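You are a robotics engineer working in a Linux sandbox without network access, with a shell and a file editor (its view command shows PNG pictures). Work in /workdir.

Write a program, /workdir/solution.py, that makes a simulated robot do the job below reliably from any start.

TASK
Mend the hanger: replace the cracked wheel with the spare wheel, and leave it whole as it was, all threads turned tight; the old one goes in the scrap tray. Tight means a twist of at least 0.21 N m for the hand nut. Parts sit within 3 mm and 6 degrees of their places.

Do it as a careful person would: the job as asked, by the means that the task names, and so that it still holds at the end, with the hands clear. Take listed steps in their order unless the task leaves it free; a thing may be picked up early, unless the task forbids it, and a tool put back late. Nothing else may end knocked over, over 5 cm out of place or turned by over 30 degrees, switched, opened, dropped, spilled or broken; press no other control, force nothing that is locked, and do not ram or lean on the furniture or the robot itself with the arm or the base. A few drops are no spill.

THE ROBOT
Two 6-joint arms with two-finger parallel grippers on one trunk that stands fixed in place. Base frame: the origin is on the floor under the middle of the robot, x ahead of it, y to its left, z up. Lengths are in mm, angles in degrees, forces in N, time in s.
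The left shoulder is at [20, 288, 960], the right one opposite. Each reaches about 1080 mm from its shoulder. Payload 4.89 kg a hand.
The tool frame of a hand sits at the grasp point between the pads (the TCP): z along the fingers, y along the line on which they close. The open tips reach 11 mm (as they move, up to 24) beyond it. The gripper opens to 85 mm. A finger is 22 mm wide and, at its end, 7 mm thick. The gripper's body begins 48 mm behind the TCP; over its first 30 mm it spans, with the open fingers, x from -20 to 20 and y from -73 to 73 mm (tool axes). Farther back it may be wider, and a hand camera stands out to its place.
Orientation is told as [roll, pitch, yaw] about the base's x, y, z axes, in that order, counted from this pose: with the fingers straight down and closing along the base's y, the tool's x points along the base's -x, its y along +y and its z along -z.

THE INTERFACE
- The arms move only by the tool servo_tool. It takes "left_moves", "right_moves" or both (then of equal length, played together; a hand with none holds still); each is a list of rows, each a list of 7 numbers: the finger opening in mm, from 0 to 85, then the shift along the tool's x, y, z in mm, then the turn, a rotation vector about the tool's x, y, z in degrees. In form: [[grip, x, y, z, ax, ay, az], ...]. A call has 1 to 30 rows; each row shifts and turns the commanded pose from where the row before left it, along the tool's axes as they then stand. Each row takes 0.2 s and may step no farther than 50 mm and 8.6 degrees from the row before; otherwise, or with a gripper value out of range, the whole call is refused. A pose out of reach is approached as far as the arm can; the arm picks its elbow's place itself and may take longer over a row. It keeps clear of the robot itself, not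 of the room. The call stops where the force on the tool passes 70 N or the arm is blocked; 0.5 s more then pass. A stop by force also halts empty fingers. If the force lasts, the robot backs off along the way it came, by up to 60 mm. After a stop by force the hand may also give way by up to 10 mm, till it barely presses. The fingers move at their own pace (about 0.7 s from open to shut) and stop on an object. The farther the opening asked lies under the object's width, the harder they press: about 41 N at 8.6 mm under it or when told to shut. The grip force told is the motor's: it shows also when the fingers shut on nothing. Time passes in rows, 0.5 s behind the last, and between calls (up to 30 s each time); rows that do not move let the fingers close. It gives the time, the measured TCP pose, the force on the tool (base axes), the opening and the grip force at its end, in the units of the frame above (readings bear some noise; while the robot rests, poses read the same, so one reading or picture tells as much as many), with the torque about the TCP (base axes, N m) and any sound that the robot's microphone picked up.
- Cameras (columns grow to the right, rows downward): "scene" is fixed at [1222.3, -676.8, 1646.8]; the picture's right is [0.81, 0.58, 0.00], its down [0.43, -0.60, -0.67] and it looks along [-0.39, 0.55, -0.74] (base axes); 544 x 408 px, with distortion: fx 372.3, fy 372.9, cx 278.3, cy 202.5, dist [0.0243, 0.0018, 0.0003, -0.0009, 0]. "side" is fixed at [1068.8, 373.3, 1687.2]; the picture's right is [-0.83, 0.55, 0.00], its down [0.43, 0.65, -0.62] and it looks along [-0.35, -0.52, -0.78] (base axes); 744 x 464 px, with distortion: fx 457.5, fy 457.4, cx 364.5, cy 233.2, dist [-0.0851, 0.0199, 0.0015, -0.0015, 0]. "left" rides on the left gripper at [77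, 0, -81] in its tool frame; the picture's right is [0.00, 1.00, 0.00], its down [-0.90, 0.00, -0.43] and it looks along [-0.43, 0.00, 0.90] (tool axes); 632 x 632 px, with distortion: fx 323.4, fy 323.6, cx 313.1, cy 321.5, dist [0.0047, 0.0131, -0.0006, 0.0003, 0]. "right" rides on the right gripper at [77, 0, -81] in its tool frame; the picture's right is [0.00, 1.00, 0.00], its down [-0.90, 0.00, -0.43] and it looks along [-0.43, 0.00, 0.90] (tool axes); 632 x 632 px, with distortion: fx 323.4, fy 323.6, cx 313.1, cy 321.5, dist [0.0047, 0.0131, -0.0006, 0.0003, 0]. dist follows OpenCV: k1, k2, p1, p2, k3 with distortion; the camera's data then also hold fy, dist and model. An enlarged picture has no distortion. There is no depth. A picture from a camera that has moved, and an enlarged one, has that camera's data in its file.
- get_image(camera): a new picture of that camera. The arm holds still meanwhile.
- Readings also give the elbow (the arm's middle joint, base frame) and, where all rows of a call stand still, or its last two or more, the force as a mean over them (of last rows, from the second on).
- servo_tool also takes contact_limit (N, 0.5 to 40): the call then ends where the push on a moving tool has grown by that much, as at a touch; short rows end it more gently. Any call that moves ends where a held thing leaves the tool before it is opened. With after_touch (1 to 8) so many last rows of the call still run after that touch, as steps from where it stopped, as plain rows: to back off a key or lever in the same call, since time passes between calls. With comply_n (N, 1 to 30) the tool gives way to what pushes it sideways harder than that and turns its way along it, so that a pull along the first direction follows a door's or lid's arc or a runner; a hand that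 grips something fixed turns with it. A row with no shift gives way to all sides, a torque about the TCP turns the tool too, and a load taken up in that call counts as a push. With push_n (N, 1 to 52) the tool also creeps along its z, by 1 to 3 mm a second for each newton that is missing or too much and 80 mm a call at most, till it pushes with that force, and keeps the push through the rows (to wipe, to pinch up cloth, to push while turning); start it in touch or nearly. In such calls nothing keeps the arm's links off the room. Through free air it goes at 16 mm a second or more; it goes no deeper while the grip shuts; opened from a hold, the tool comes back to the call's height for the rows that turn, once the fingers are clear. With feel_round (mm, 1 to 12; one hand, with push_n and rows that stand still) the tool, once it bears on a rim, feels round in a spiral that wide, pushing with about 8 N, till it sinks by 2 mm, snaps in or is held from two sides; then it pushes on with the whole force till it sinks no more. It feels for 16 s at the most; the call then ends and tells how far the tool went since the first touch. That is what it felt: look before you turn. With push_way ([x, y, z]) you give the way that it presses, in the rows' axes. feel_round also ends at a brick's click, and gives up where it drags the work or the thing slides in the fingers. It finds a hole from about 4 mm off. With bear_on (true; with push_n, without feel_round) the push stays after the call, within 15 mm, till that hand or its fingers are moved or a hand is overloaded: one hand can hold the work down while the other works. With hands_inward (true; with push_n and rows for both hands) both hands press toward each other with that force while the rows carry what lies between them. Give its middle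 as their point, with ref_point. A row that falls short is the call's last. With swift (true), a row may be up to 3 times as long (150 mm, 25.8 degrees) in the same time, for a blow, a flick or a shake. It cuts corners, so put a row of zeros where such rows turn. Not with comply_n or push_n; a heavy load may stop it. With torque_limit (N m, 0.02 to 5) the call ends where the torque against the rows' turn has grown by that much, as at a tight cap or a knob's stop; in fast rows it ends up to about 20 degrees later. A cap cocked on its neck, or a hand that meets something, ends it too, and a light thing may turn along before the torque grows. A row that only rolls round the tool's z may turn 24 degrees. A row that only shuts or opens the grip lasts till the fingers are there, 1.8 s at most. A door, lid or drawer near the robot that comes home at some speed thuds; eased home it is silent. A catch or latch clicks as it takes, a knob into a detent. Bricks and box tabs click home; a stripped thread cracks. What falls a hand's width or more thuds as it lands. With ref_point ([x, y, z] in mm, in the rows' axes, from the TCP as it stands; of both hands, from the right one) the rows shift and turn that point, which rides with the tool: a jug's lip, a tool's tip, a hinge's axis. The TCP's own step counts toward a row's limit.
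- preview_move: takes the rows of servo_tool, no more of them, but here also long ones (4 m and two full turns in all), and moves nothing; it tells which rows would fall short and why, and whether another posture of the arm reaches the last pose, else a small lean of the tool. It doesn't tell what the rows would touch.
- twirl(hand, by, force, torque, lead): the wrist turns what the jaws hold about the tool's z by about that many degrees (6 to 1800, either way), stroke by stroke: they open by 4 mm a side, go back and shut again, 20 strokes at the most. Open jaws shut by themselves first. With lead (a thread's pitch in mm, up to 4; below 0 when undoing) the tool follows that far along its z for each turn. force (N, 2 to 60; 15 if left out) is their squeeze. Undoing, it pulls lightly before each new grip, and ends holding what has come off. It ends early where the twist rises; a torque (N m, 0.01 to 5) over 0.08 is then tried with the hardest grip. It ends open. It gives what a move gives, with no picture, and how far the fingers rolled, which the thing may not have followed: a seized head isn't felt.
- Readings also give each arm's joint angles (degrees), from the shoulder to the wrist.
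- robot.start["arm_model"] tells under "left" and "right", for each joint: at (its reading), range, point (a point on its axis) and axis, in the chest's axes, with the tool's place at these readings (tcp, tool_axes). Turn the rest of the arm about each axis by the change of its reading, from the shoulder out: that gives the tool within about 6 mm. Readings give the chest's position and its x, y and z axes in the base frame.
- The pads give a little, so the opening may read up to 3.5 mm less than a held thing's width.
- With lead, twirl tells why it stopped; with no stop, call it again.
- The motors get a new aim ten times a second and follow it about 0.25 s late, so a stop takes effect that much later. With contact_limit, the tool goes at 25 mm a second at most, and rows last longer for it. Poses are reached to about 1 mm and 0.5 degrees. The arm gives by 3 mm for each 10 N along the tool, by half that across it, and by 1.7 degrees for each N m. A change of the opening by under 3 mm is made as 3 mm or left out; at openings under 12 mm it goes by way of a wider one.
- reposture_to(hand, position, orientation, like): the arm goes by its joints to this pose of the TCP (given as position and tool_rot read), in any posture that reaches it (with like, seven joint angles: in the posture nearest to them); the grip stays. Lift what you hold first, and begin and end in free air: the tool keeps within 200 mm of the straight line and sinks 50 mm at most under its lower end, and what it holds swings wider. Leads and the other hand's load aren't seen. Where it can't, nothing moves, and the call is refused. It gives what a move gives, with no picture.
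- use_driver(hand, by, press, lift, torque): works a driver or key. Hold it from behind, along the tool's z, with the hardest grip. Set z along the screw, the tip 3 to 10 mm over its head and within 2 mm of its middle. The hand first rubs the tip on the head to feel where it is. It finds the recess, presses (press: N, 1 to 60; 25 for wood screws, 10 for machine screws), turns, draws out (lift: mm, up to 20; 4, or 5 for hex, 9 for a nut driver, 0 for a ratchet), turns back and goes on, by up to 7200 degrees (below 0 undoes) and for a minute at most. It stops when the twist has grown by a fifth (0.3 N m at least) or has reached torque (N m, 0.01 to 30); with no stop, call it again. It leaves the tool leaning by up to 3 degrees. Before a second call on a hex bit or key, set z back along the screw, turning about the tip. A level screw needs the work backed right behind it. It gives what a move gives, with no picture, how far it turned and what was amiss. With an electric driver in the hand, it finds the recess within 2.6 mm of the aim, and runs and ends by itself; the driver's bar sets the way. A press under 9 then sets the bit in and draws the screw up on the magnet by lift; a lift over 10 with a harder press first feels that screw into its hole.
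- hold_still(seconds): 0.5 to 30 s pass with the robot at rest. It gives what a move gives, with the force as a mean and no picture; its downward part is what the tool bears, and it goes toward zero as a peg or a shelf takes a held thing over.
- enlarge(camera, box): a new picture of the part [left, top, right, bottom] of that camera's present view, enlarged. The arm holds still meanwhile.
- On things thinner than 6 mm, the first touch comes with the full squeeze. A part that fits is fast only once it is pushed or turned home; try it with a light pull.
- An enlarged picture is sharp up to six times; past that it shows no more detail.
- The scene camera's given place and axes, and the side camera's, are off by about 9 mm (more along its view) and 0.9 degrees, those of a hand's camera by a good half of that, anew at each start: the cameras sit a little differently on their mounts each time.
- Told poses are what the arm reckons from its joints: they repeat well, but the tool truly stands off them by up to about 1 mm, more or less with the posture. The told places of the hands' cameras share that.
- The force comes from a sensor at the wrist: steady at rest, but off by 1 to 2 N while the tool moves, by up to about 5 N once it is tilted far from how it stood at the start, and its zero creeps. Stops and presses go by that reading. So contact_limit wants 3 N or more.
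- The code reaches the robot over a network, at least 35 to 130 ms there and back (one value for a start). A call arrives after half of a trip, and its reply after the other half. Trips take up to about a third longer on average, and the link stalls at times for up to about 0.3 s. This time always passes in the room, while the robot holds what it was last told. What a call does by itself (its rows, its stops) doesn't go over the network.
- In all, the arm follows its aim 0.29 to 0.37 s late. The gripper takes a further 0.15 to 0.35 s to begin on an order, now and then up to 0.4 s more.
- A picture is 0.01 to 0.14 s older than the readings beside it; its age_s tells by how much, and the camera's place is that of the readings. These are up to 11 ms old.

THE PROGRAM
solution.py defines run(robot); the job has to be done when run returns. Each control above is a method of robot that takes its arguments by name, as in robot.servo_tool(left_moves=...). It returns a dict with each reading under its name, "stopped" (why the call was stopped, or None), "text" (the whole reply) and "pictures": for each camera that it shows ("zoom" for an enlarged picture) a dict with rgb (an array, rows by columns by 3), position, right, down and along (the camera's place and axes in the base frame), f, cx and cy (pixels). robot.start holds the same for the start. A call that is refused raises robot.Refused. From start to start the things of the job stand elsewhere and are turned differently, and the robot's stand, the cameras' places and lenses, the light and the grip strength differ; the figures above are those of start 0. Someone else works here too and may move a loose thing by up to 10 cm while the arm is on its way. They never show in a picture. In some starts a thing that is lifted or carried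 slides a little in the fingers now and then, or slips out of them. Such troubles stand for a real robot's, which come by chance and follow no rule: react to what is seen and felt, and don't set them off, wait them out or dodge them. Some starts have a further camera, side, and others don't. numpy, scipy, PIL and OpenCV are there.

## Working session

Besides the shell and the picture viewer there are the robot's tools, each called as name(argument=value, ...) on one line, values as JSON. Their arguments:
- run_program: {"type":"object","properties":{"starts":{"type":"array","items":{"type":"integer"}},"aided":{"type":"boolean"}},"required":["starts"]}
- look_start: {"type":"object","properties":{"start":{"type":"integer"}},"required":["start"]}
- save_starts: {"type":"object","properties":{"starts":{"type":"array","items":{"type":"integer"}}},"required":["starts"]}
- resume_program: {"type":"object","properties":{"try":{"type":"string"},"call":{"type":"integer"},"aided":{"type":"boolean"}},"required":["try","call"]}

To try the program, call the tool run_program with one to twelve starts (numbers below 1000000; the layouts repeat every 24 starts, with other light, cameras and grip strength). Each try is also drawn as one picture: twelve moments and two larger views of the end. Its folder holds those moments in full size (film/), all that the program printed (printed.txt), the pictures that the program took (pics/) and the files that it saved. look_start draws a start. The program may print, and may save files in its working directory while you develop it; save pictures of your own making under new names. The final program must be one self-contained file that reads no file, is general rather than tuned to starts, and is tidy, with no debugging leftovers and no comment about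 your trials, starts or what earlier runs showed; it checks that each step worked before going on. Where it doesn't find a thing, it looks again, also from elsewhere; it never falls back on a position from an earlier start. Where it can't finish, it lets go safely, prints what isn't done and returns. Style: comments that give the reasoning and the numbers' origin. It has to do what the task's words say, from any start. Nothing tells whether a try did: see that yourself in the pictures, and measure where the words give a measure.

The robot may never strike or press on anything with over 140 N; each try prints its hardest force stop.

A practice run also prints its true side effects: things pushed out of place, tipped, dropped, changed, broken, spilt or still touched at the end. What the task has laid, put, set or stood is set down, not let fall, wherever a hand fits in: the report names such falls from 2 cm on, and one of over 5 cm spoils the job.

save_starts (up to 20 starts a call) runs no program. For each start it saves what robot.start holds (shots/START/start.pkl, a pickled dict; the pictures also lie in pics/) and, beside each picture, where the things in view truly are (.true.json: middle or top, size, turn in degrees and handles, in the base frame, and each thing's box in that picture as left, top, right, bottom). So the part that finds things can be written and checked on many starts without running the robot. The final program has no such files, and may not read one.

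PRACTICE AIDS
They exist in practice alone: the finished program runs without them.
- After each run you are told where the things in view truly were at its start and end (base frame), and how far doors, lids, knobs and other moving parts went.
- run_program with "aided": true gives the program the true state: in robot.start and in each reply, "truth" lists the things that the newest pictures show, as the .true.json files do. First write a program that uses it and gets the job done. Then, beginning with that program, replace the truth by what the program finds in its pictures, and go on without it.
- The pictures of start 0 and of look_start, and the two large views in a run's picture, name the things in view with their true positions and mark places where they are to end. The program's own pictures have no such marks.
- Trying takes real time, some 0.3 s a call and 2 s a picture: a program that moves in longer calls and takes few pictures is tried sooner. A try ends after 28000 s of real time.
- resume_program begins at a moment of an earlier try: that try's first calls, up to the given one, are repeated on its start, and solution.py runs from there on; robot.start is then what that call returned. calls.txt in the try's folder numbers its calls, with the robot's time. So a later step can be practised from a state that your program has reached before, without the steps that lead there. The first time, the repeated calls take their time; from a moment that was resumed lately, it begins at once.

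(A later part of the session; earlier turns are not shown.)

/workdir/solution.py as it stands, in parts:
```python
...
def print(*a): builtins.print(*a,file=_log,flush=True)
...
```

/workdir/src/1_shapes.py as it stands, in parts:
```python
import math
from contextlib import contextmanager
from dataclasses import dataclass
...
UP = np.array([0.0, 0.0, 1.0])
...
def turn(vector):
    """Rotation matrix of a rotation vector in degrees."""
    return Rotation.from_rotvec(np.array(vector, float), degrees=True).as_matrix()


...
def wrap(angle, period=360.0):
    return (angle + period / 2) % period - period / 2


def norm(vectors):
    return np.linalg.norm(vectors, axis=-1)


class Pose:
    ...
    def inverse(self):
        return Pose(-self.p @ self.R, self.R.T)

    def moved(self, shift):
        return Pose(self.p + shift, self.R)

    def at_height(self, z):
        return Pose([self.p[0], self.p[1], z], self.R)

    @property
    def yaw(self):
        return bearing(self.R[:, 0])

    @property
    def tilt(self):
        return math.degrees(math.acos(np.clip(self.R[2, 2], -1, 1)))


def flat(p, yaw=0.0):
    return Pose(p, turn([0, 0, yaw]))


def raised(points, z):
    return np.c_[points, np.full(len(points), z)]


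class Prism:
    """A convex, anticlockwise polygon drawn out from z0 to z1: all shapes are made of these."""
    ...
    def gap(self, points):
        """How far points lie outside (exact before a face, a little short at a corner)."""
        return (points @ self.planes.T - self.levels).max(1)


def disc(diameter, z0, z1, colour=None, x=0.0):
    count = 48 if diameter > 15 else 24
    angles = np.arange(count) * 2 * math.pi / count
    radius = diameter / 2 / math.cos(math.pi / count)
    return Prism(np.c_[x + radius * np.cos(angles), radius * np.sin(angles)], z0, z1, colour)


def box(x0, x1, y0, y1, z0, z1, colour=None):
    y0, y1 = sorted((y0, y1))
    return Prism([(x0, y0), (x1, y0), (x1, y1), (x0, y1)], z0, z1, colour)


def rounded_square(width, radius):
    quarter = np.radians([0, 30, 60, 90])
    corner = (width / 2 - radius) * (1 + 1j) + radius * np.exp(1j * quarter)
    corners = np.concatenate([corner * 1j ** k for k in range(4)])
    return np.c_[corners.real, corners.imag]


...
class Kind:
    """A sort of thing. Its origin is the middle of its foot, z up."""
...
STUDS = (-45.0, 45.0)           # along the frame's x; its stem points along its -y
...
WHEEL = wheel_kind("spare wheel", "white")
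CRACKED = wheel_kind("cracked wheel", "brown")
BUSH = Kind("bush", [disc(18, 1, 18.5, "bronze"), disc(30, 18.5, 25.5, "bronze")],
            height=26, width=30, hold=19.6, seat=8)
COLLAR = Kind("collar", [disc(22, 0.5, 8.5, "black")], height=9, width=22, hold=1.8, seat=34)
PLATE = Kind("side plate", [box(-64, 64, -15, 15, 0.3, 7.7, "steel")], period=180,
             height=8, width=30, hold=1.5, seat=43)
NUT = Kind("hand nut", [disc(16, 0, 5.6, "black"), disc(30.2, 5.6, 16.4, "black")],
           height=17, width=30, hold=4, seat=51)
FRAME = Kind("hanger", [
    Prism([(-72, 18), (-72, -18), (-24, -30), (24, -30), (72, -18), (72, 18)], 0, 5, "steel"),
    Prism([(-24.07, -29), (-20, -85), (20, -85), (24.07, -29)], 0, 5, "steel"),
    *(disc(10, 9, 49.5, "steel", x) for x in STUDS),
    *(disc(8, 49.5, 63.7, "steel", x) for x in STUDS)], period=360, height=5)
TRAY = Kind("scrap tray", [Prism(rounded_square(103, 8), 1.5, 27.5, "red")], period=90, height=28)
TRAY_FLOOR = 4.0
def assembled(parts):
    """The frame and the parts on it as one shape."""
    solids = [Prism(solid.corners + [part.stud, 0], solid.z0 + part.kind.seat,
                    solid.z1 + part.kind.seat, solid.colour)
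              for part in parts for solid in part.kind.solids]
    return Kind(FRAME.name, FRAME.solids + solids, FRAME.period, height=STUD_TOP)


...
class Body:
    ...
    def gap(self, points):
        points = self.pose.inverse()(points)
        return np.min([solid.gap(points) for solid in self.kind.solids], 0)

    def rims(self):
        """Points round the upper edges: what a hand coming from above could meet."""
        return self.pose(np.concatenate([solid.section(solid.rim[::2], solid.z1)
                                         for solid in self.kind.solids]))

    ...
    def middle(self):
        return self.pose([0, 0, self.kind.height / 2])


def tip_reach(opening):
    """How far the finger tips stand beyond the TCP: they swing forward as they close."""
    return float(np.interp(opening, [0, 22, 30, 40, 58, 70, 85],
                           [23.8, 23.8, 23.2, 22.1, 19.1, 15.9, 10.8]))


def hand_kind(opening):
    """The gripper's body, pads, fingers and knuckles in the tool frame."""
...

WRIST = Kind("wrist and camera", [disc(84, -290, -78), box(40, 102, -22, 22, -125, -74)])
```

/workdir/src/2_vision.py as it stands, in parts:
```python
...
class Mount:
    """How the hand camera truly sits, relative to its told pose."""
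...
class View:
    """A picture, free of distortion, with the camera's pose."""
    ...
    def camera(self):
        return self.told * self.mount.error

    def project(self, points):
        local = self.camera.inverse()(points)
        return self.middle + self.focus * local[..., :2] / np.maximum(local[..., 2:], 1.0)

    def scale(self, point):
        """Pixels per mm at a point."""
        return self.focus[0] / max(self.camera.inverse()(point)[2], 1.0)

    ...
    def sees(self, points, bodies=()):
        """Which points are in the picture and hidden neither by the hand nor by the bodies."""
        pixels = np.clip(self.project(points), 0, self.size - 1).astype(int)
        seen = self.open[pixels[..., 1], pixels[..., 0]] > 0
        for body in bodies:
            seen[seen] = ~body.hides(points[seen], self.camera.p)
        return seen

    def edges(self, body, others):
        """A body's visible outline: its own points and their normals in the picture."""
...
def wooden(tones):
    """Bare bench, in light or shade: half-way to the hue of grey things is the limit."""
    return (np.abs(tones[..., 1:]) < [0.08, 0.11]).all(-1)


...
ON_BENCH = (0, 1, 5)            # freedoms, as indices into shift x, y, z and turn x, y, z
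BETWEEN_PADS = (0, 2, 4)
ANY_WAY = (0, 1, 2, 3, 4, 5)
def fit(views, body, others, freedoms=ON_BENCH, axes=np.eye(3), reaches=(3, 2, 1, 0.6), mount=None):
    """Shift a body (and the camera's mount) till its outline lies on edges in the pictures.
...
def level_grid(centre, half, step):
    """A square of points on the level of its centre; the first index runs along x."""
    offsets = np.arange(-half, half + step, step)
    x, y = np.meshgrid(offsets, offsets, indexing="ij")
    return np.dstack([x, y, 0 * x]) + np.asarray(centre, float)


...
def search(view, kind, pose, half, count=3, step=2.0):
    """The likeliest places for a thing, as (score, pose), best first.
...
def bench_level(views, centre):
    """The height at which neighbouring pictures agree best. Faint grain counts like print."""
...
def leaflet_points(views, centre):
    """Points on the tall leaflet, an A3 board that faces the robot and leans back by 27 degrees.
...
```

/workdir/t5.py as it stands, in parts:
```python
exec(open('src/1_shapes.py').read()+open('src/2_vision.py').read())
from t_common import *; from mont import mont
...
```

```bash
cd /workdir && python3 - <<'E'
s=open('src/1_shapes.py').read()
s=s.replace('''TRAY = Kind("scrap tray", [Prism(rounded_square(103, 8), 1.5, 27.5, "red")], period=90, height=28)''','''TRAY = Kind("scrap tray", [Prism(rounded_square(102.5, 8), 1.5, 27.5, "red")],
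            period=90, height=28)''')
a=s.index('    def rims(self):'); b=s.index('    @property\n    def lowest')
s=s[:a]+'''    def surface(self):
        """Points round the upper edges and down the sides: what a hand could meet."""
        return self.pose(np.concatenate([raised(solid.rim[::2], z) for solid in self.kind.solids
                                         for z in np.arange(solid.z1, solid.z0, -20)]))

'''+s[b:]
a=s.index('WRIST = Kind')
s=s[:a]+'''WRIST = Kind("wrist and camera", [disc(84, -290, -78), box(40, 102, -22, 22, -125, -74)])


'''
open('src/1_shapes.py','w').write(s)
E
cat > src/0_head.py <<'E'
"""Mend the door hanger: swap its cracked wheel for the spare.

The hanger lies on its back. Each of its two studs carries a wheel, a bush and a collar; a side
plate and two hand nuts go over both. The right hand does the work and the looking. The left
one presses the loose frame to the bench while nuts are broken free and made tight.

Things are found by fitting their known shapes to the hand camera's pictures, afresh before
each grasp and each setting down. Grips are checked by their width, seats by their height and
nuts by their twist.
"""
E
cat > src/3_motion.py <<'E'
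# ---------------------------------------------------------------- moving

FINGERS_DOWN = np.diag([-1.0, 1.0, -1.0])
YAWS = (-175, 40)       # within these the camera stays on the robot's side or on the left


class Mishap(Exception):
    """A step went wrong. It may be tried again."""


class Failure(Exception):
    """The job can't be finished."""


def hand_axes(yaw, pitch=0.0, roll=0.0):
    return Rotation.from_euler("xyz", [roll, pitch, yaw], degrees=True).as_matrix() @ FINGERS_DOWN


def hand_angles(pose):
    """Yaw, pitch and roll, with the yaw's jump put where the hand never turns."""
    roll, pitch, yaw = Rotation.from_matrix(pose.R @ FINGERS_DOWN).as_euler("xyz", degrees=True)
    return np.array([wrap(yaw + 60) - 60, pitch, roll])


def spare_reach(side, pose):
    """By how many mm the arm could stretch farther at a pose; below 0 it can't take it.

    From the arm's model: the shoulder's axes meet at (60, -420, 960), mirrored on the left.
    Upper arm and forearm are 817 long together, in a plane 134 beside the wrist's middle.
    That lies 100 beyond the forearm and 242 behind the TCP. The last joint turns 175 each way.
    """
    mirror = np.array([1, 1 if side == "right" else -1, 1])
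    back, _, along = pose.R.T * mirror
    wrist = pose.p * mirror - 242 * along - [60, -420, 960]
    swing = math.atan2(wrist[1], wrist[0]) - math.asin(min(134 / norm(wrist[:2]), 1))
    aside = np.array([-math.sin(swing), math.cos(swing), 0])
    link = np.cross(along, aside) / norm(np.cross(along, aside))
    if link @ back > math.cos(math.radians(10)) or not YAWS[0] <= hand_angles(pose)[0] <= YAWS[1]:
        return -1.0
    return 817 - norm(wrist - 100 * link - 134 * aside)


def way(start, goal, step):
    """Poses along the straight line, each within the 8.6 degrees that a row may turn."""
    first, last = hand_angles(start), hand_angles(goal)
    count = max(1, math.ceil(norm(goal.p - start.p) / step), math.ceil(abs(last - first).sum() / 8.4))
    return [Pose(start.p + share * (goal.p - start.p), hand_axes(*first + share * (last - first)))
            for share in np.linspace(0, 1, count + 1)]


class Hand:
    def __init__(self, robot, side, readings):
        self.robot, self.side, self.readings = robot, side, readings
        self.opening = min(self.read("width"), 85.0)

    def read(self, name):
        return self.readings[f"{self.side}_{name}"]

    @property
    def pose(self):
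        return Pose(self.read("position"), hand_axes(*self.read("tool_rot")[::-1]))

    @property
    def yaw(self):
        return hand_angles(self.pose)[0]

    def call(self, control, **arguments):
        try:
            reply = getattr(self.robot, control)(**arguments)
        except self.robot.Refused as refusal:
            raise Mishap(f"a call was refused ({refusal})") from refusal
        self.readings.update(reply)
        if reply.get("stopped"): note("   stop", self.side, self.read("position"), self.read("force"), self.read("torque"), reply["stopped"][:150])  #dev
        return reply

    def row(self, shift=(0, 0, 0), spin=(0, 0, 0)):
        return [float(value) for value in (self.opening, *shift, *spin)]

    def run(self, rows, **limits):
        """Play rows. Tells whether one of the given limits ended them; other stops are mishaps."""
        for k in range(0, len(rows), 30):
            moves = {f"{self.side}_moves": rows[k:k + 30]}
            stopped = self.call("servo_tool", **moves, **limits)["stopped"]
            if stopped and (not limits or "left the tool" in stopped):
                raise Mishap(stopped)
            if stopped:
                return True
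        return False

    def move(self, goal, step=40.0, **limits):
        poses = way(self.pose, goal, step)
        steps = [one.inverse() * other for one, other in zip(poses, poses[1:])]
        return self.run([self.row(one.p, Rotation.from_matrix(one.R).as_rotvec(degrees=True))
                         for one in steps], **limits)

    def settle(self, goal):
        """A move ends about 1 mm off; correcting it by the readings leaves about 0.3."""
        for _ in range(4):
            miss = goal.inverse() * self.pose
            if norm(miss.p[:2]) < 0.3 and Rotation.from_matrix(miss.R).magnitude() < 0.007:
                return
            self.move(goal)

    def set_opening(self, opening):
        self.opening = opening
        self.run([self.row(), self.row()])

    def rest(self):
        """Force and torque as means at rest, where they are steady."""
        self.call("hold_still", seconds=0.5)
        return np.array(self.read("force")), np.array(self.read("torque"))

    def holds(self, kind):
        """The pads give up to 3.5 mm; on nothing the fingers would stand 10 mm narrower."""
        return -4.5 < self.read("width") - kind.width < 2.5

    def roll_rows(self, angle, rate, pitch=0.0):
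        """Rows that turn clockwise (seen from the wrist) and follow a thread of that pitch."""
        count = max(1, math.ceil(abs(angle) / rate))
        return [self.row([0, 0, pitch * angle / 360 / count], [0, 0, angle / count])] * count


class Camera:
    """The camera on a hand."""

    def __init__(self, hand):
        self.hand, self.mount = hand, Mount()
        self.first, self.first_pose = self.picture(), hand.pose

    def view(self, picture):
        return View(picture, self.mount, Body(hand_kind(self.hand.read("width")), self.hand.pose))

    def picture(self):
        side = self.hand.side
        return self.view(self.hand.call("get_image", camera=side)["pictures"][side])

    def close_up(self, point, radius):
        """An enlarged picture of what lies within a radius of a point."""
        point = (self.first_pose * self.hand.pose.inverse())(point)
        size = self.first.size - 1
        half = np.clip(radius * self.first.scale(point), size.min() / 12, size.min() / 2)
        centre = np.clip(self.first.project(point), half, size - half)
        corners = [int(value) for value in (*centre - half, *centre + half)]
        reply = self.hand.call("enlarge", camera=self.hand.side, box=corners)
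        return self.view(reply["pictures"]["zoom"])


E
cat > src/4_bench.py <<'E'
# ---------------------------------------------------------------- the bench and what is on it

CARRY = 78.0            # a carried part's foot passes 10 mm over the mounted nuts


def turned(pose, kind):
    """All poses in which a thing looks as it does in this one."""
    return [pose * flat([0, 0, 0], yaw) for yaw in np.arange(0, 360, kind.period or 10)]


def grip_on(kind, pitch):
    """The hand's pose in a part's own axes. A leaning pad meets it near its lowest corner."""
    axes = hand_axes(0, pitch)
    corner = np.array([-11 * np.sign(pitch), 0, tip_reach(kind.width)])
    on_axis = corner * [min(abs(pitch) / 40, 0.65), 1, 1]
    return Pose(-axes @ on_axis, axes).at_height(kind.hold - (axes @ corner)[2])


def clearance(pose, shape, points):
    """The hand's least distance from those points that stand higher than its finger tips."""
    hand = Body(shape, pose)
    points = points[(points[:, 2] > hand.lowest) & (norm(points - pose([0, 0, -100])) < 200)]
    if not len(points):
        return 100.0
    return min(hand.gap(points).min(), Body(WRIST, pose).gap(points).min())


class Bench:
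    """What is known to stand where, and where that leaves room for hands and parts."""

    def __init__(self):
        self.level = None
        self.parts = [Body(PLATE, stud=0.0), Body(CRACKED, stud=STUDS[0]), Body(WHEEL, stud=STUDS[1]),
                      *(Body(kind, stud=x) for kind in (BUSH, COLLAR, NUT) for x in STUDS)]
        self.hanger = Body(assembled(self.parts))
        self.tray = Body(TRAY)
        self.leaflet = self.clutter = self.helper = np.empty((0, 3))
        self.grid = self.room = None

    def part(self, kind, stud=None):
        return next(part for part in self.parts if part.kind is kind and stud in (None, part.stud))

    def seat(self, kind, stud):
        return self.hanger.pose * Pose([stud, 0, kind.seat])

    def pose_of(self, part):
        return part.pose if part.stud is None else self.seat(part.kind, part.stud)

    def mount(self, part, stud):
        """Note that a part now sits on a stud, or with None that it has come off."""
        part.pose, part.stud = self.pose_of(part), stud
        self.hanger.kind = assembled([part for part in self.parts if part.stud is not None])

    def bodies(self, *but):
        return [body for body in (self.hanger, self.tray, *self.parts)
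                if body.pose and body.stud is None and body not in but]

    def obstacles(self, but=None):
        mounted = assembled([part for part in self.parts if part.stud is not None and part is not but])
        bodies = [Body(mounted, self.hanger.pose), *self.bodies(self.hanger, but)]
        return np.concatenate([self.leaflet, self.helper,
                               *(body.surface() for body in bodies if body.pose)])

    def chart(self, views, held=None):
        """Map the bare bench. Whatever else is there counts as clutter of unknown height."""
        step = 3.0
        self.grid = level_grid(self.hanger.pose.p, 420, step)
        bare = np.any([wooden(view.tones(self.grid)) & view.sees(self.grid) for view in views], 0)
        bare = ndimage.median_filter(bare, 3)
        # The floor can look like wood, but the bench surely reaches as far as what stands on it.
        feet = np.concatenate([body.surface() for body in self.bodies(held)])[:, :2]
        span = np.r_[feet, self.leaflet[:1, :2]]
        within = ((self.grid[..., :2] > span.min(0)) & (self.grid[..., :2] < span.max(0) + [90, 0]))
        self.room = ndimage.distance_transform_edt(bare & within.all(-1)) * step
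        strange = self.grid[::2, ::2][~bare[::2, ::2]]
        for body in self.bodies(held):
            shadow = cv2.convexHull(np.float32(body.surface()[:, :2]))[:, 0]
            strange = strange[Prism(shadow, 0, 2 * self.level).gap(strange) > 12]
        self.clutter = np.concatenate([strange + height * UP for height in (20, 50, 85)])

    def choose(self, side, opening, options, lift, but=None):
        """Of (cost, pose) pairs the best by room and reach, as (score, pose); lift is how far
        the hand has to rise from there."""
        shape, known, best = hand_kind(opening), self.obstacles(but), (-math.inf, None)
        clutter = self.clutter[norm(self.clutter - options[0][1].p) < 170]
        for cost, pose in sorted(options, key=lambda option: option[0]):
            reach = min(spare_reach(side, pose), spare_reach(side, pose.moved(lift * UP)))
            score = 0.4 * min(reach - 15, 0) - cost
            if reach < 0 or score <= best[0]:
                continue
            room = min(clearance(pose, shape, known), Body(WRIST, pose).lowest - self.level,
                       clearance(pose.moved(lift * UP), shape, known))
            score += min(room - 10, 0) + 0.25 * min(clearance(pose, shape, clutter) - 10, 0)
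            if room > 0.5 and score > best[0]:
                best = score, pose
        return best

    def hand_at(self, part, place, grip, opening):
        """The best hand pose for a part that is, or is to be, at a place."""
        poses = [pose * grip for pose in turned(place, part.kind)]
        # Half-way round its range the hand needs the least turning from one step to the next.
        options = [(abs(hand_angles(pose)[0] + 50) / 60, pose) for pose in poses]
        return self.choose("right", opening, options, self.level + CARRY - place.p[2], part)

    def swing(self, nut):
        """The widest range of yaws through which the hand can turn on a nut."""
        centre = (self.pose_of(nut) * grip_on(NUT, 0)).p
        shape, known = hand_kind(NUT.width + 10), self.obstacles(nut)
        yaws = np.arange(YAWS[0], YAWS[1], 4)
        free = [spare_reach("right", pose.moved(16 * UP)) > 0 and
                min(clearance(pose.moved(z * UP), shape, known) for z in (0, 27)) > 6
                for pose in (Pose(centre, hand_axes(yaw)) for yaw in yaws)]
        runs = [yaws[run] for run in ndimage.find_objects(ndimage.label(free)[0])]
        widest = max(runs, key=len, default=[])
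        if len(widest) < 8:
            raise Mishap("there is no room to turn a nut")
        return widest[0], widest[-1]

    def free_spot(self, part):
        """A place on the bare bench near the hanger, with room for the fingers all round."""
        bodies = self.bodies(part)
        if part.kind is NUT and self.part(PLATE).stud is not None:
            bodies.append(Body(PLATE, self.free_spot(self.part(PLATE))))    # it needs most room
        things = cKDTree(np.concatenate([body.surface()[:, :2] for body in bodies]))
        room = np.minimum(self.room + 8, things.query(self.grid[..., :2])[0]) - part.kind.width / 2
        cost = norm(self.grid - self.hanger.pose.p) / 25
        cost += np.maximum(norm(self.grid[..., :2] - [60, -420]) - 860, 0)   # an upright hand's reach
        if len(self.leaflet):       # the open hand is 73 mm wide each way
            cost += np.maximum(85 - cKDTree(self.leaflet[:, :2]).query(self.grid[..., :2])[0], 0) / 2
        best, cells = (-math.inf, 0, None), np.indices(room.shape)
        for yaw in range(0, 180, 15) if part.kind is PLATE else [0]:
            along = turn([0, 0, yaw])[:2, 0, None, None] * (part.kind.radius - part.kind.width / 2) / 3
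            least = np.min([ndimage.map_coordinates(room, cells + share * along, order=0)
                            for share in np.linspace(-1, 1, 7)], 0)
            score = np.minimum(least, 30) - cost - 100 * (least < 16)
            at = np.unravel_index(score.argmax(), score.shape)
            if score[at] > best[0]:
                best = score[at], least[at], flat(self.grid[at], yaw)
        if best[1] < 16:
            raise Mishap(f"there is no room to put the {part.kind.name} down")
        return best[2]


E
cat > src/5_job.py <<'E'
# ---------------------------------------------------------------- the job

PITCH = 1.25            # of the M8 thread
THREAD = 7.5            # how far over its seat a free nut rests on its stud: six turns
TIGHT = 0.38            # N m: well over the 0.21 asked for, and within what the pads can turn
SQUEEZE = 10.0          # this far under a part's width the fingers press with all their force
FOUND = 0.6             # share of its outline that lies on edges where a thing really is
OVERVIEWS = [Pose(p, hand_axes(0, -20)) for p in ((640, -250, 1230), (660, -80, 1230), (640, 90, 1220))]
HELPER_REST = Pose([430, 400, 1200], hand_axes(-20, -20))


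class Job:
    def __init__(self, robot):
        readings = dict(robot.start)
        DEV["r"] = readings  #dev
        self.hand, self.helper = Hand(robot, "right", readings), Hand(robot, "left", readings)
        self.camera = Camera(self.hand)
        self.bench = Bench()
        self.spare = Body(WHEEL)
        self.held = None        # the part in the hand
        self.grip = None        # the hand's pose in that part's axes
        self.undone = {}        # per nut, the degrees by which it is off its seat

    # ------------------------------------------------------------ getting about

    def travel(self, goal):
        """Up, across and down, as low as what stands on the way allows."""
        hand, start = self.hand, self.hand.pose
        shape, known = hand_kind(hand.read("width")), self.bench.obstacles(self.held)
        z = max(start.p[2], goal.p[2])
        ends = min(clearance(pose, shape, known) for pose in (start, goal))
        while any(clearance(pose, shape, known) < min(ends - 1, 8)
                  for pose in way(start.at_height(z), goal.at_height(z), 20)):
            z += 20
        corners = [pose.at_height(z) for pose in (start, goal) if z > pose.p[2] + 8]
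        for pose in (*corners, goal):
            while pose is not goal and spare_reach("right", pose) < 3 and pose.p[0] > 500:
                pose = pose.moved([-5, 0, 0])       # higher up the arm doesn't reach as far
            hand.move(pose, 25 if self.held else 45)
        if norm(hand.pose.p - goal.p) > 8:
            raise Mishap("the hand didn't get where it was sent")

    def stand_over(self, point, distance, yaw):
        """Point the fingers at a place from a distance, leaning as reach and room demand."""
        options = []
        for lean in range(0, 45, 5):
            for extra in (0, -20, 20, -40, 40):
                axes = turn([0, -lean, 0]) @ hand_axes(yaw + extra)
                options += [(lean / 10 + abs(extra) / 10 + abs(aside) / 15,
                             Pose(point - distance * axes[:, 2] + [0, aside, 0], axes))
                            for aside in (0, 30, -30, 70, -70)]
        pose = self.bench.choose("right", self.hand.opening, options, 0, self.held)[1]
        if pose is None:
            raise Mishap("a place to look from is out of reach")
        self.travel(pose)

    # ------------------------------------------------------------ finding things

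    def scenery(self):
        """All that can hide something from the camera."""
        if self.held:
            self.held.pose = self.hand.pose * self.grip.inverse()
        return self.bench.bodies()

    def discover(self, body, views, centre, half):
        """Search pictures for a thing standing on the bench. Tells whether it was found."""
        others = [other for other in self.scenery() if other is not body]
        best = 0.25, None
        for view in views:
            for score, pose in search(view, body.kind, Pose([*centre[:2], self.bench.level]), half):
                trial = Body(body.kind, pose)
                if score > best[0] and all(other.gap(trial.middle[None])[0] > 4 for other in others):
                    quality = fit([view], trial, others)
                    note("   candidate", body.kind.name, round(score, 2), round(quality, 2), trial.pose.p)  #dev
                    if quality > FOUND - 0.1 and score * quality > best[0]:
                        best = score * quality, trial.pose
        if best[1]:
            body.pose = best[1]
        return best[1] is not None

    def overviews(self):
        views = []
        for pose in OVERVIEWS:
            self.travel(pose)
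            views.append(self.camera.picture())
        return views

    def confirm(self, body, view=None):
        """Measure where a thing stands, from the hand's present place.

        If it isn't there any more it is looked for, and the answer is False: the hand has to
        come and measure anew.
        """
        view = view or self.camera.close_up(body.middle, body.kind.radius + 20)
        trial = Body(body.kind, body.pose)
        others = [other for other in self.scenery() if other is not body]
        quality = fit([view], trial, others)
        if quality < FOUND + 0.1:
            again = Body(body.kind, search(view, body.kind, body.pose, 16, 1)[0][1])
            better = fit([view], again, others)
            if better > quality:
                trial, quality = again, better
        note("confirm", body.kind.name, round(quality, 2), trial.pose.p, round(trial.pose.yaw, 1), "moved", trial.pose.p - body.pose.p, truth(body)); snap(view, [trial], others)  #dev
        if quality > FOUND:
            body.pose = trial.pose
            return True
        for yaw in (-20, -130):
            self.stand_over(body.pose.p, 200, yaw)
            if self.discover(body, [self.camera.picture()], body.pose.p, 150):
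                return False
        if not self.discover(body, self.overviews(), body.pose.p, 350):
            raise Mishap(f"the {body.kind.name} is nowhere to be seen")
        return False

    def find_hanger(self):
        """Find the bench's level and the hanger, and which of its wheels is the cracked one."""
        bench, centre = self.bench, (800, -100)
        self.helper.move(HELPER_REST)
        self.hand.opening = 85
        views = self.overviews()
        bench.level = bench_level(views, centre)
        found = []
        for view in (views[1], views[2], views[0]):
            for score, pose in search(view, bench.hanger.kind, Pose([*centre, bench.level]), 300):
                trial = Body(bench.hanger.kind, pose)
                found.append((score * fit([view], trial, [], UPRIGHT, reaches=(4, 3, 2, 2)), trial.pose))
            score, bench.hanger.pose = max(found, key=lambda one: one[0])
            note("hanger", bench.level, [round(one[0], 2) for one in found], bench.hanger.pose.p)  #dev
            if score > 0.42:
                break
        if score < 0.25:
            raise Mishap("the hanger is nowhere to be seen")
        bench.level = bench.hanger.pose.p[2]
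        bench.leaflet = leaflet_points(views, bench.hanger.pose.p)
        return views

    def calibrate(self):
        """Learn how the camera sits by seeing the hanger from four sides, and touch it for
        the bench's true level. Returns a picture of its surroundings."""
        bench, hanger, hand, mount = self.bench, self.bench.hanger, self.hand, self.camera.mount
        views, places = [], []
        across = np.clip(wrap(hanger.pose.yaw + 150, 180) - 60, -150, 15)
        for distance, yaw in ((200, 0), (150, -130), (140, -65), (120, across)):
            self.stand_over(hanger.pose.p, distance, yaw)
            if not views:
                surroundings = self.camera.picture()
            views.append(self.camera.close_up(hanger.middle, 100))
            hanger.pose = search(views[-1], hanger.kind, hanger.pose, 30, 1)[0][1]
            quality = fit(views[-1:], hanger, [], UPRIGHT, reaches=(4, 3, 2, 1, 0.6))
            note("cal view", round(quality, 2), hanger.pose.p, hanger.pose.yaw); snap(views[-1], [hanger])  #dev
            if quality < FOUND:
                raise Mishap("the hanger isn't where it was seen")
            places.append(hanger.pose.p)

        hand.set_opening(0)
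        top = PLATE.seat + PLATE.height
        tip = min(([x, 0, tip_reach(0)] for x in (-11, 11)), key=lambda point: hand.pose(point)[2])
        aim = Pose(hanger.pose([0, 0, top]) - tip_reach(0) * hand.pose.R[:, 2], hand.pose.R)
        hand.move(aim.moved(22 * UP))
        touched = hand.move(aim.moved(-15 * UP), 2, contact_limit=4)
        level = hand.pose(tip)[2] - top
        hand.move(aim.moved(40 * UP))
        if not touched:
            raise Mishap("the hanger isn't where it was seen")

        # Each view saw the hanger displaced by the mount's shift, turned as the camera was.
        terms = np.concatenate([np.c_[np.eye(3)[:, :2], -view.camera.R] for view in views])
        solution = np.linalg.lstsq(terms, np.concatenate(places - level * UP), rcond=None)[0]
        hanger.pose = Pose([*solution[:2], level], hanger.pose.R)
        mount.error = mount.error * Pose(solution[2:])
        quality = fit(views, hanger, [], reaches=(5, 4, 3, 2, 1, 0.6, 0.6), mount=mount)
        note("calibrated", round(quality, 2), hanger.pose.p, hanger.pose.yaw, mount.error.p, Rotation.from_matrix(mount.error.R).as_rotvec(degrees=True), truth(hanger))  #dev
        if quality < FOUND:
            mount.error = Pose()
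            raise Mishap("the pictures of the hanger disagree")
        bench.level = level

        # The old wheel is yellowed and has dark cracks: it is the one that reflects less blue.
        def blue(stud):
            face = hanger.pose(raised(disc(46, 0, 1, x=stud).corners, WHEEL.seat + WHEEL.height + 1.5))
            tones = [view.tones(face[None])[0][view.sees(face, [hanger])] for view in views]
            return np.mean(np.concatenate(tones) @ [1, -1, -1])

        note("blue", [blue(x) for x in STUDS])  #dev
        for kind, stud in zip((CRACKED, WHEEL), sorted(STUDS, key=blue)):
            bench.mount(bench.part(kind), stud)
        return surroundings

    def look_round(self):
        bench = self.bench
        views = self.find_hanger()
        views.append(self.calibrate())
        bench.leaflet = leaflet_points(views[:3], bench.hanger.pose.p)
        for body in (bench.tray, self.spare):
            if not self.discover(body, views, bench.hanger.pose.p, 450):
                raise Mishap(f"the {body.kind.name} is nowhere to be seen")
            note("found", body.kind.name, body.pose.p)  #dev
        bench.parts.append(self.spare)
        bench.chart(views)

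    # ------------------------------------------------------------ taking and putting

    def above(self, pose, place):
        """A hand pose raised so far that a part held at that place is at carrying height."""
        return pose.moved((self.bench.level + CARRY - place.p[2]) * UP)

    def plan_grip(self, part, goal):
        """The hand's pose on a part, leaning no more than both ends of its way demand."""
        bench, place, best = self.bench, self.bench.pose_of(part), (-math.inf, None)
        if part in self.undone:
            return Pose((place * grip_on(NUT, 0)).p, hand_axes(np.clip(self.hand.yaw, *bench.swing(part))))
        for pitch in (0, -8, 8, -16, 16, -24, 24, -32, 32, -40, 40):
            if -abs(pitch) / 4 <= best[0]:
                break
            grip = grip_on(part.kind, pitch)
            here, pose = bench.hand_at(part, place, grip, part.kind.width + 14)
            there = bench.hand_at(part, goal, grip, part.kind.width + 6)[0]
            if here + there - abs(pitch) / 4 > best[0]:
                best = here + there - abs(pitch) / 4, pose
        if best[1] is None:
            raise Mishap(f"the hand can't get at the {part.kind.name}")
        note("plan", part.kind.name, round(best[0], 1), hand_angles(best[1]))  #dev
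        return best[1]

    def reach_for(self, part, goal=None):
        """Bring the open fingers round a part, after a look at it from just above."""
        bench, hand = self.bench, self.hand
        hand.opening = part.kind.width + 14
        for _ in range(4):
            place, pose = bench.pose_of(part), self.plan_grip(part, goal)
            self.travel(self.above(pose, place))
            if self.confirm(part if part.stud is None else bench.hanger):
                aim = bench.pose_of(part) * place.inverse() * pose
                if norm(aim.p - pose.p) < 6:
                    break
        else:
            raise Mishap(f"the {part.kind.name} doesn't stay in one place")
        hand.move(self.above(aim, place))
        if hand.move(aim, 5, contact_limit=6):
            raise Mishap(f"the fingers met something beside the {part.kind.name}")
        hand.settle(aim)

    def take(self, part, goal):
        bench, hand = self.bench, self.hand
        self.reach_for(part, goal)
        if part in self.undone:
            self.unscrew(part)
            grip = grip_on(NUT, 0)
        else:
            hand.set_opening(part.kind.width - SQUEEZE)
            grip = bench.pose_of(part).inverse() * hand.pose
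            grip.p -= (grip.p @ grip.R[:, 1]) * grip.R[:, 1]        # the pads have centred it
        note("gripped", part.kind.name, hand.read("width"), hand.read("gripper_force"), hand.read("force"))  #dev
        if not hand.holds(part.kind):
            raise Mishap(f"the fingers missed the {part.kind.name}")
        self.held, self.grip = part, grip
        self.raise_held()
        bench.mount(part, None)

    def raise_held(self):
        """Straight up, and slowly: a part that binds on its stud would lift the frame."""
        hand = self.hand
        hand.move(self.above(hand.pose, hand.pose * self.grip.inverse()), 6)
        if not hand.holds(self.held.kind):
            raise Mishap(f"the {self.held.kind.name} slipped out")

    def check_grip(self, view):
        """See whether the held part has slid or turned between the pads."""
        part, hand = self.held, self.hand
        if not hand.holds(part.kind):
            raise Mishap(f"the {part.kind.name} slipped out")
        expected = hand.pose * self.grip.inverse()
        trial = Body(part.kind, expected)
        quality = fit([view], trial, [], BETWEEN_PADS, hand.pose.R)
        slide = expected.inverse() * trial.pose
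        note("in hand", part.kind.name, round(quality, 2), (trial.middle - Body(part.kind, expected).middle) @ hand.pose.R, round(slide.tilt, 1), expected.p, truth(trial)); snap(view, [trial])  #dev
        if quality > FOUND and (norm(slide.p) > 2 or slide.tilt > 4):
            self.grip = trial.pose.inverse() * hand.pose

    def lower(self, aim):
        """Down till the held part bears on something. Returns how far over the aim that is."""
        hand = self.hand
        if not hand.move(hand.pose.at_height(aim.p[2] - 6), 2.5, contact_limit=4):
            raise Mishap(f"the {self.held.kind.name} found nothing to stand on")
        return hand.pose.p[2] - aim.p[2]

    def put(self, support, offset):
        """Set the held part down at an offset from the hanger or the tray, or on the bench."""
        bench, hand, part = self.bench, self.hand, self.held
        opening = part.kind.width + (6 if support is bench.tray else 12)
        for _ in range(4):
            place = support.pose * offset if support else offset
            pose = bench.hand_at(part, place, self.grip, opening)[1]
            if pose is None:
                raise Mishap(f"the hand can't get to where the {part.kind.name} goes")
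            final = place.inverse() * pose * self.grip.inverse()
            self.travel(self.above(pose, place))
            view = self.camera.close_up(place.at_height(bench.level + 40).p, 100)
            self.check_grip(view)
            if not support:
                break
            if self.confirm(support, view) and norm(support.pose(offset.p) - place.p) < 6:
                place = support.pose * offset
                break
        else:
            raise Mishap(f"the {support.kind.name} doesn't stay in one place")
        aim = place * final * self.grip
        hand.settle(self.above(aim, place))
        if support is not bench.hanger and hand.move(aim.moved(5 * UP), 5, contact_limit=6):
            raise Mishap(f"something is in the way of the {part.kind.name}")
        high = self.lower(aim)
        note("lowered", part.kind.name, round(high, 1), hand.pose.p - aim.p, hand.read("force"))  #dev
        for _ in range(3):      # it may catch on the stud's end, its shoulder or the wheel's bore
            if high < 2.5 or support is not bench.hanger:
                break
            hand.run([hand.row()] * 3, push_n=8, feel_round=3, push_way=list(-hand.pose.R[2]))
            note("felt", hand.readings["text"][-300:], hand.pose.p - aim.p)  #dev
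            hand.move(hand.pose.moved(UP))
            high = self.lower(aim)
            note("lowered", part.kind.name, round(high, 1), hand.pose.p - aim.p, hand.read("force"))  #dev
        if abs(high) > (2.5 if support is bench.hanger else 4):
            raise Mishap(f"the {part.kind.name} stopped {high:.0f} mm over its place")
        part.pose = (hand.pose * self.grip.inverse()).at_height(place.p[2])
        part.pose = flat(part.pose.p, part.pose.yaw)
        hand.set_opening(opening)
        self.held = None
        if support is bench.hanger:
            bench.mount(part, offset.p[0])
        hand.move(self.above(hand.pose, place), 15)

    def transfer(self, part, support=None, offset=None):
        offset = offset or self.bench.free_spot(part)
        if not self.held:
            self.take(part, support.pose * offset if support else offset)
        self.put(support, offset)

    def fit_on(self, part, stud):
        rest = part.kind.seat + (THREAD if part.kind is NUT else 0)
        self.transfer(part, self.bench.hanger, Pose([stud, 0, rest]))

    # ------------------------------------------------------------ the nuts

    def regrip(self, yaw):
        """Open, swing round to a yaw and take the nut again."""
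        hand, rows = self.hand, []
        if hand.opening < NUT.width:
            hand.opening = NUT.width + 8
            rows.append(hand.row())
        rows += hand.roll_rows(hand.yaw - yaw, 24) + [hand.row()]
        hand.opening = NUT.width - SQUEEZE
        hand.run(rows + [hand.row()])
        if not hand.holds(NUT):
            raise Mishap("the fingers missed the nut")

    def twist(self, nut, angle, rate, **limits):
        """Turn the gripped nut, on with a positive angle, and keep count of it."""
        hand, before = self.hand, self.hand.yaw
        try:
            return hand.run(hand.roll_rows(angle, rate, PITCH), **limits)
        finally:
            self.undone[nut] += hand.yaw - before
            note("   twist", round(self.undone[nut]), hand.read("position"), hand.read("force"), hand.read("torque"), hand.read("width"))  #dev

    def loosen(self, nut):
        """A sixth of a turn takes all the tension out."""
        self.undone.setdefault(nut, 0.0)
        self.reach_for(nut)
        low, high = self.bench.swing(nut)
        while self.undone[nut] < 50:
            self.regrip(np.clip(self.hand.yaw, low, max(low, high - 60)))
            self.twist(nut, -min(60, high - low), 8)
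        self.leave(nut)

    def unscrew(self, nut):
        """Turn a nut off, till a light pull no longer brings the hanger's weight along."""
        hand, (low, high) = self.hand, self.bench.swing(nut)
        empty = hand.rest()[0][2]
        while self.undone[nut] < 360 * (THREAD / PITCH + 4):
            self.regrip(low)
            self.twist(nut, low - high, 24)
            if self.undone[nut] > 360 * (THREAD / PITCH + 0.5):
                hand.run([hand.row([0, 0, -2])] * 2)
                pull = empty - hand.rest()[0][2]
                note("pull", pull)  #dev
                if pull < 2:
                    del self.undone[nut]
                    return
                hand.run([hand.row([0, 0, 2])] * 2)
        raise Failure("a nut doesn't come off its stud")

    def run_down(self, nut):
        """Spin a nut on till half a turn is left. Beyond that the loose frame would turn along."""
        hand = self.hand
        self.undone.setdefault(nut, 360 * THREAD / PITCH)
        self.reach_for(nut)
        low, high = self.bench.swing(nut)
        while self.undone[nut] > 220:
            self.regrip(high)
            if self.twist(nut, min(high - low, self.undone[nut] - 180), 24, torque_limit=0.12):
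                break
        self.leave(nut)

    def tighten(self, nut):
        hand = self.hand
        self.reach_for(nut)
        low, high = self.bench.swing(nut)
        zero, twist = hand.rest()[1][2], 0.0
        while twist < TIGHT:
            if self.undone[nut] < -360 * (THREAD / PITCH + 1):
                raise Failure("a nut turns without getting tight")
            if hand.opening > NUT.width or hand.yaw < low + 4:
                self.regrip(high)
            if twist < 0.12:
                self.twist(nut, hand.yaw - low, 7, torque_limit=0.14)
            else:               # the twist grows by about 0.012 N m a degree
                self.twist(nut, 3, 3)
            twist = hand.rest()[1][2] - zero
            note("tight?", round(twist, 3))  #dev
        self.undone[nut] = 0.0
        self.leave(nut)

    def leave(self, nut):
        self.hand.set_opening(NUT.width + 12)
        self.hand.move(self.hand.pose.at_height(self.bench.level + CARRY + grip_on(NUT, 0).p[2]), 15)

    def with_frame_held(self, work, nuts):
        """Work on the nuts while the left hand presses the frame's stem to the bench.

        Alone the frame spins at 0.15 N m. On the stem, 80 mm from either nut, 20 N hold it.
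        """
        bench, helper = self.bench, self.helper
        self.hand.opening = NUT.width + 14
        self.stand_over(bench.hanger.pose.p, 120, -150)
        if not self.confirm(bench.hanger):
            raise Mishap("the hanger has been moved")
        stem, helper.opening = bench.hanger.pose([0, -68, FRAME.height]), 14    # astride its hole
        options = []
        for yaw in range(-90, 35, 5):
            for pitch in (-30, -35, -25, -20):
                axes = hand_axes(yaw, pitch)
                options.append((abs(wrap(yaw - bench.hanger.pose.yaw - 90)) / 10 + abs(pitch + 30) / 4,
                                Pose(stem - axes @ [11, 0, tip_reach(14)], axes)))
        pose = bench.choose("left", 14, options, 15)[1]
        if pose is None:
            raise Mishap("the left hand can't get at the frame")
        note("hold", pose.p, hand_angles(pose), spare_reach("left", pose))  #dev
        near, far = pose.moved(12 * UP), pose.moved(40 * UP - 130 * pose.R[:, 2])
        try:
            helper.move(far)
            helper.move(near, 20)
            helper.settle(near)
            touched = helper.move(pose.moved(-6 * UP), 2, contact_limit=4)
            note("held", helper.pose.p - pose.p)  #dev
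            if not touched or abs(helper.pose.p[2] - pose.p[2]) > 3.5:
                raise Mishap("the left hand missed the frame")
            helper.run([helper.row()] * 5, push_n=20, push_way=list(-pose.R[2]), bear_on=True)
            bench.helper = np.concatenate([Body(kind, helper.pose).surface()
                                           for kind in (hand_kind(14), WRIST)])
            for nut in nuts:
                work(nut)
        finally:
            bench.helper = np.empty((0, 3))
            helper.move(helper.pose.moved(20 * UP), 8)
            helper.move(far)
            helper.move(HELPER_REST)

    # ------------------------------------------------------------ the whole

    def recover(self):
        """After a mishap: get clear, with the part if it is still held."""
        hand = self.hand
        if self.held and hand.holds(self.held.kind):
            self.raise_held()
            return
        if self.held and self.held.stud is None:
            self.held.pose = flat([*hand.pose.p[:2], self.bench.level])
        self.held = None
        hand.set_opening(min(hand.read("width") + 10, 85))
        hand.move(hand.pose.at_height(max(hand.pose.p[2], self.bench.level + CARRY + 25)), 10)

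    def attempt(self, step, *arguments):
        for _ in range(5):
            try:
                return step(*arguments)
            except Mishap as mishap:
                reason = str(mishap)
                note("MISHAP", reason); snap(self.camera.picture(), []); note(truth())  #dev
                if self.bench.level:
                    with suppress(Mishap):
                        self.recover()
        raise Failure(reason)

    def steps(self):
        """What is to be done, in order, as (words, method, arguments...)."""
        bench = self.bench
        yield "find the hanger, the spare wheel and the tray", self.look_round
        cracked, plate = bench.part(CRACKED), bench.part(PLATE)
        stud = cracked.stud
        bush, collar = bench.part(BUSH, stud), bench.part(COLLAR, stud)
        nuts = [bench.part(NUT, x) for x in STUDS]
        yield "loosen the nuts", self.with_frame_held, self.loosen, nuts[::-1]
        for part in (*nuts, plate, collar, bush):
            yield f"take off the {part.kind.name}", self.transfer, part
        yield ("put the cracked wheel in the tray", self.transfer, cracked, bench.tray,
               Pose([0, 0, TRAY_FLOOR]))
        for part, x in ((self.spare, stud), (bush, stud), (collar, stud), (plate, 0.0)):
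            yield f"fit the {part.kind.name}", self.fit_on, part, x
        for nut, x in zip(nuts[::-1], STUDS[::-1]):
            yield "set a nut on its stud", self.fit_on, nut, x
            yield "run the nut down", self.run_down, nut
        yield "tighten the nuts", self.with_frame_held, self.tighten, nuts
        yield "draw back", self.travel, OVERVIEWS[1]


def run(robot):
    job = Job(robot)
    for words, *step in job.steps():
        note("=====", words)  #dev
        try:
            job.attempt(*step)
        except Failure as failure:
            print(f"Not done: couldn't {words}, since {failure}.")
            return
    print("Done.", DEV["r"]["t"], DEV["mishaps"])
E
cat > src/dev.py <<'E'
import time as _time
DEV = {"log": open("log.txt", "w"), "r": {}, "n": 0, "t0": _time.time(), "mishaps": []}
def note(*a):
    if a and a[0] == "MISHAP": DEV["mishaps"].append((DEV["r"].get("t"), a[1][:70]))
    f = lambda x: np.round(x, 1).tolist() if isinstance(x, np.ndarray) else round(float(x), 2) if isinstance(x, float) else x
    print(DEV["r"].get("t"), *map(f, a), file=DEV["log"], flush=True)
def truth(body=None):
    T = [t for t in DEV["r"].get("truth", []) if "size" in t]
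    if body is None:
        return [(t["name"], t["centre"], t.get("tilt")) for t in T if max(t["size"]) < 150 and t["centre"][0] < 1000]
    if not T: return ""
    if body.kind.name == "hanger":
        T = [t for t in T if t["name"] == "hanger frame"]
        return T and ("TRUE", flat(T[0]["centre"], T[0]["yaw"])([0, 33.5, 0])[:2].round(1).tolist(), T[0]["yaw"])
    t = min(T, key=lambda t: norm(body.middle - t["centre"]))
    return "TRUE", t["name"], t["centre"], t.get("tilt")
def snap(v, bodies, others=()):
    im = (255 * (v.rgb[..., ::-1] / 255.) ** 0.8).astype(np.uint8).copy()
    for b in bodies:
        for u in v.project(b.pose(v.edges(b, others)[0])):
            cv2.circle(im, tuple(np.round(u * 16).astype(int).tolist()), 14, (0, 255, 0), -1, cv2.LINE_AA, 4)
    DEV["n"] += 1
    cv2.imwrite("s%03d_%04d.jpg" % (DEV["n"], DEV["r"].get("t", 0)), im)
E
cat > build.sh <<'E'
#!/bin/bash
# build.sh [final]: join src/ into solution.py
cd /workdir
if [ "$1" = final ]; then cat src/[0-9]_*.py | grep -v '#dev$' > solution.py
else cat src/[0-9]_*.py src/dev.py $1 > solution.py; fi
python3 -m py_compile solution.py && wc -l solution.py
E
chmod +x build.sh
sed -i 's/from contextlib import contextmanager/from contextlib import suppress/' src/1_shapes.py
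sed -i 's/^BETWEEN_PADS = (0, 2, 4)/UPRIGHT = (0, 1, 2, 5)\nBETWEEN_PADS = (0, 2, 4)/' src/2_vision.py
python3 - <<'E'
s=open('/workdir/src/5_job.py').read()
s=s.replace('''            return Pose((place * grip_on(NUT, 0)).p, hand_axes(np.clip(self.hand.yaw, *bench.swing(part))))
''','''            rise = np.clip(self.undone[part] / 360 * PITCH, 0, THREAD)
            yaw = np.clip(self.hand.yaw, *bench.swing(part))
            return Pose(place(grip_on(NUT, 0).p) + rise * UP, hand_axes(yaw))
''')
open('/workdir/src/5_job.py','w').write(s)
E
./build.sh
```

```text
1394 solution.py
```

run_program(starts=[0], aided=true)

```text
start 0: the program crashed; ended at 195 s after 100 calls; force stops 0; side effects: hanger nut a is still touched; picture: runs/012_start0/film.png
truly, at the start (base frame, mm): hanger frame middle [796.0, -103.0, 892.0], turned -91.0 degrees; spare wheel middle [799.0, 37.0, 869.0], turned 69.0 degrees; bronze bush middle [831.0, -58.0, 881.0], turned -91.0 degrees; wheel middle [829.0, -148.0, 877.0], turned -91.0 degrees; bronze bush middle [829.0, -148.0, 881.0], turned -91.0 degrees; side plate middle [830.0, -103.0, 907.0], turned -91.0 degrees; hand nut middle [831.0, -58.0, 920.0], turned -91.0 degrees; hand nut middle [829.0, -148.0, 920.0], turned -91.0 degrees; cracked wheel middle [831.0, -58.0, 877.0], turned -91.0 degrees; scrap tray top [796.0, 186.0, 864.0], turned -87.0 degrees; scrap tray middle [796.0, 186.0, 874.0], turned -87.0 degrees; door hanger leaflet middle [807.0, -447.0, 993.0], turned -91.0 degrees
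truly, at the end (base frame, mm): hanger frame middle [797.0, -103.0, 892.0], turned -91.0 degrees; spare wheel middle [799.0, 37.0, 869.0], turned 69.0 degrees; bronze bush middle [831.0, -59.0, 881.0], turned -91.0 degrees; black collar middle [831.0, -59.0, 899.0], turned -91.0 degrees; wheel middle [830.0, -149.0, 877.0], turned -91.0 degrees; bronze bush middle [830.0, -149.0, 881.0], turned -91.0 degrees; black collar middle [830.0, -149.0, 899.0], turned -91.0 degrees; side plate middle [830.0, -104.0, 907.0], turned -91.0 degrees; hand nut middle [751.0, -167.0, 944.0], turned 176.0 degrees; hand nut middle [830.0, -149.0, 920.0], turned -2.0 degrees; cracked wheel middle [831.0, -59.0, 877.0], turned -91.0 degrees; scrap tray top [796.0, 186.0, 864.0], turned -87.0 degrees; left started screw middle [995.0, -170.0, 917.0], slid to 0.0 (shut 0.0, open 22.0); door hanger leaflet middle [807.0, -447.0, 993.0], turned -91.0 degrees; right started screw middle [995.0, -310.0, 917.0], slid to 0.0 (shut 0.0, open 22.0); kitchen scale tare button middle [979.0, -5.0, 879.0], slid to -0.0 (shut 0.0, open 2.0)
truly, parts that move: left started screw slides from 0 (shut) to 22 (open) mm: 0 at the start, 0 to 0 on the way, 0 at the end; middle started screw slides from 0 (shut) to 22 (open) mm: 0 at the start, 0 to 0 on the way, 0 at the end; kitchen scale tare button slides from 0 (shut) to 2 (open) mm: -0 at the start, -0 to -0 on the way, -0 at the end; right started screw slides from 0 (shut) to 22 (open) mm: 0 at the start, 0 to 0 on the way, 0 at the end; left workbench drawer slides from 0 (shut) to 515 (open) mm: 0 at the start, 0 to 0 on the way, 0 at the end
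Traceback (most recent call last):
  File "solution.py", line 1367, in run
    job.attempt(*step)
    ~~~~~~~~~~~^^^^^^^
  File "solution.py", line 1331, in attempt
    return step(*arguments)
  File "solution.py", line 1182, in transfer
    self.put(support, offset)
    ~~~~~~~~^^^^^^^^^^^^^^^^^
  File "solution.py", line 1146, in put
    self.check_grip(view)
    ~~~~~~~~~~~~~~~^^^^^^
  File "solution.py", line 1123, in check_grip
    note("in hand", part.kind.name, round(quality, 2), (trial.middle - Body(part.kind, expected).middle) @ hand.pose.R, round(slide.tilt, 1), expected.p, truth(trial)); snap(view, [trial])  #dev
                                                                                                                                                          ~~~~~^^^^^^^
  File "solution.py", line 1386, in truth
    t = min(T, key=lambda t: norm(body.middle - t["centre"]))
  File "solution.py", line 1386, in <lambda>
    t = min(T, key=lambda t: norm(body.middle - t["centre"]))
                                                ~^^^^^^^^^^
KeyError: 'centre'
```

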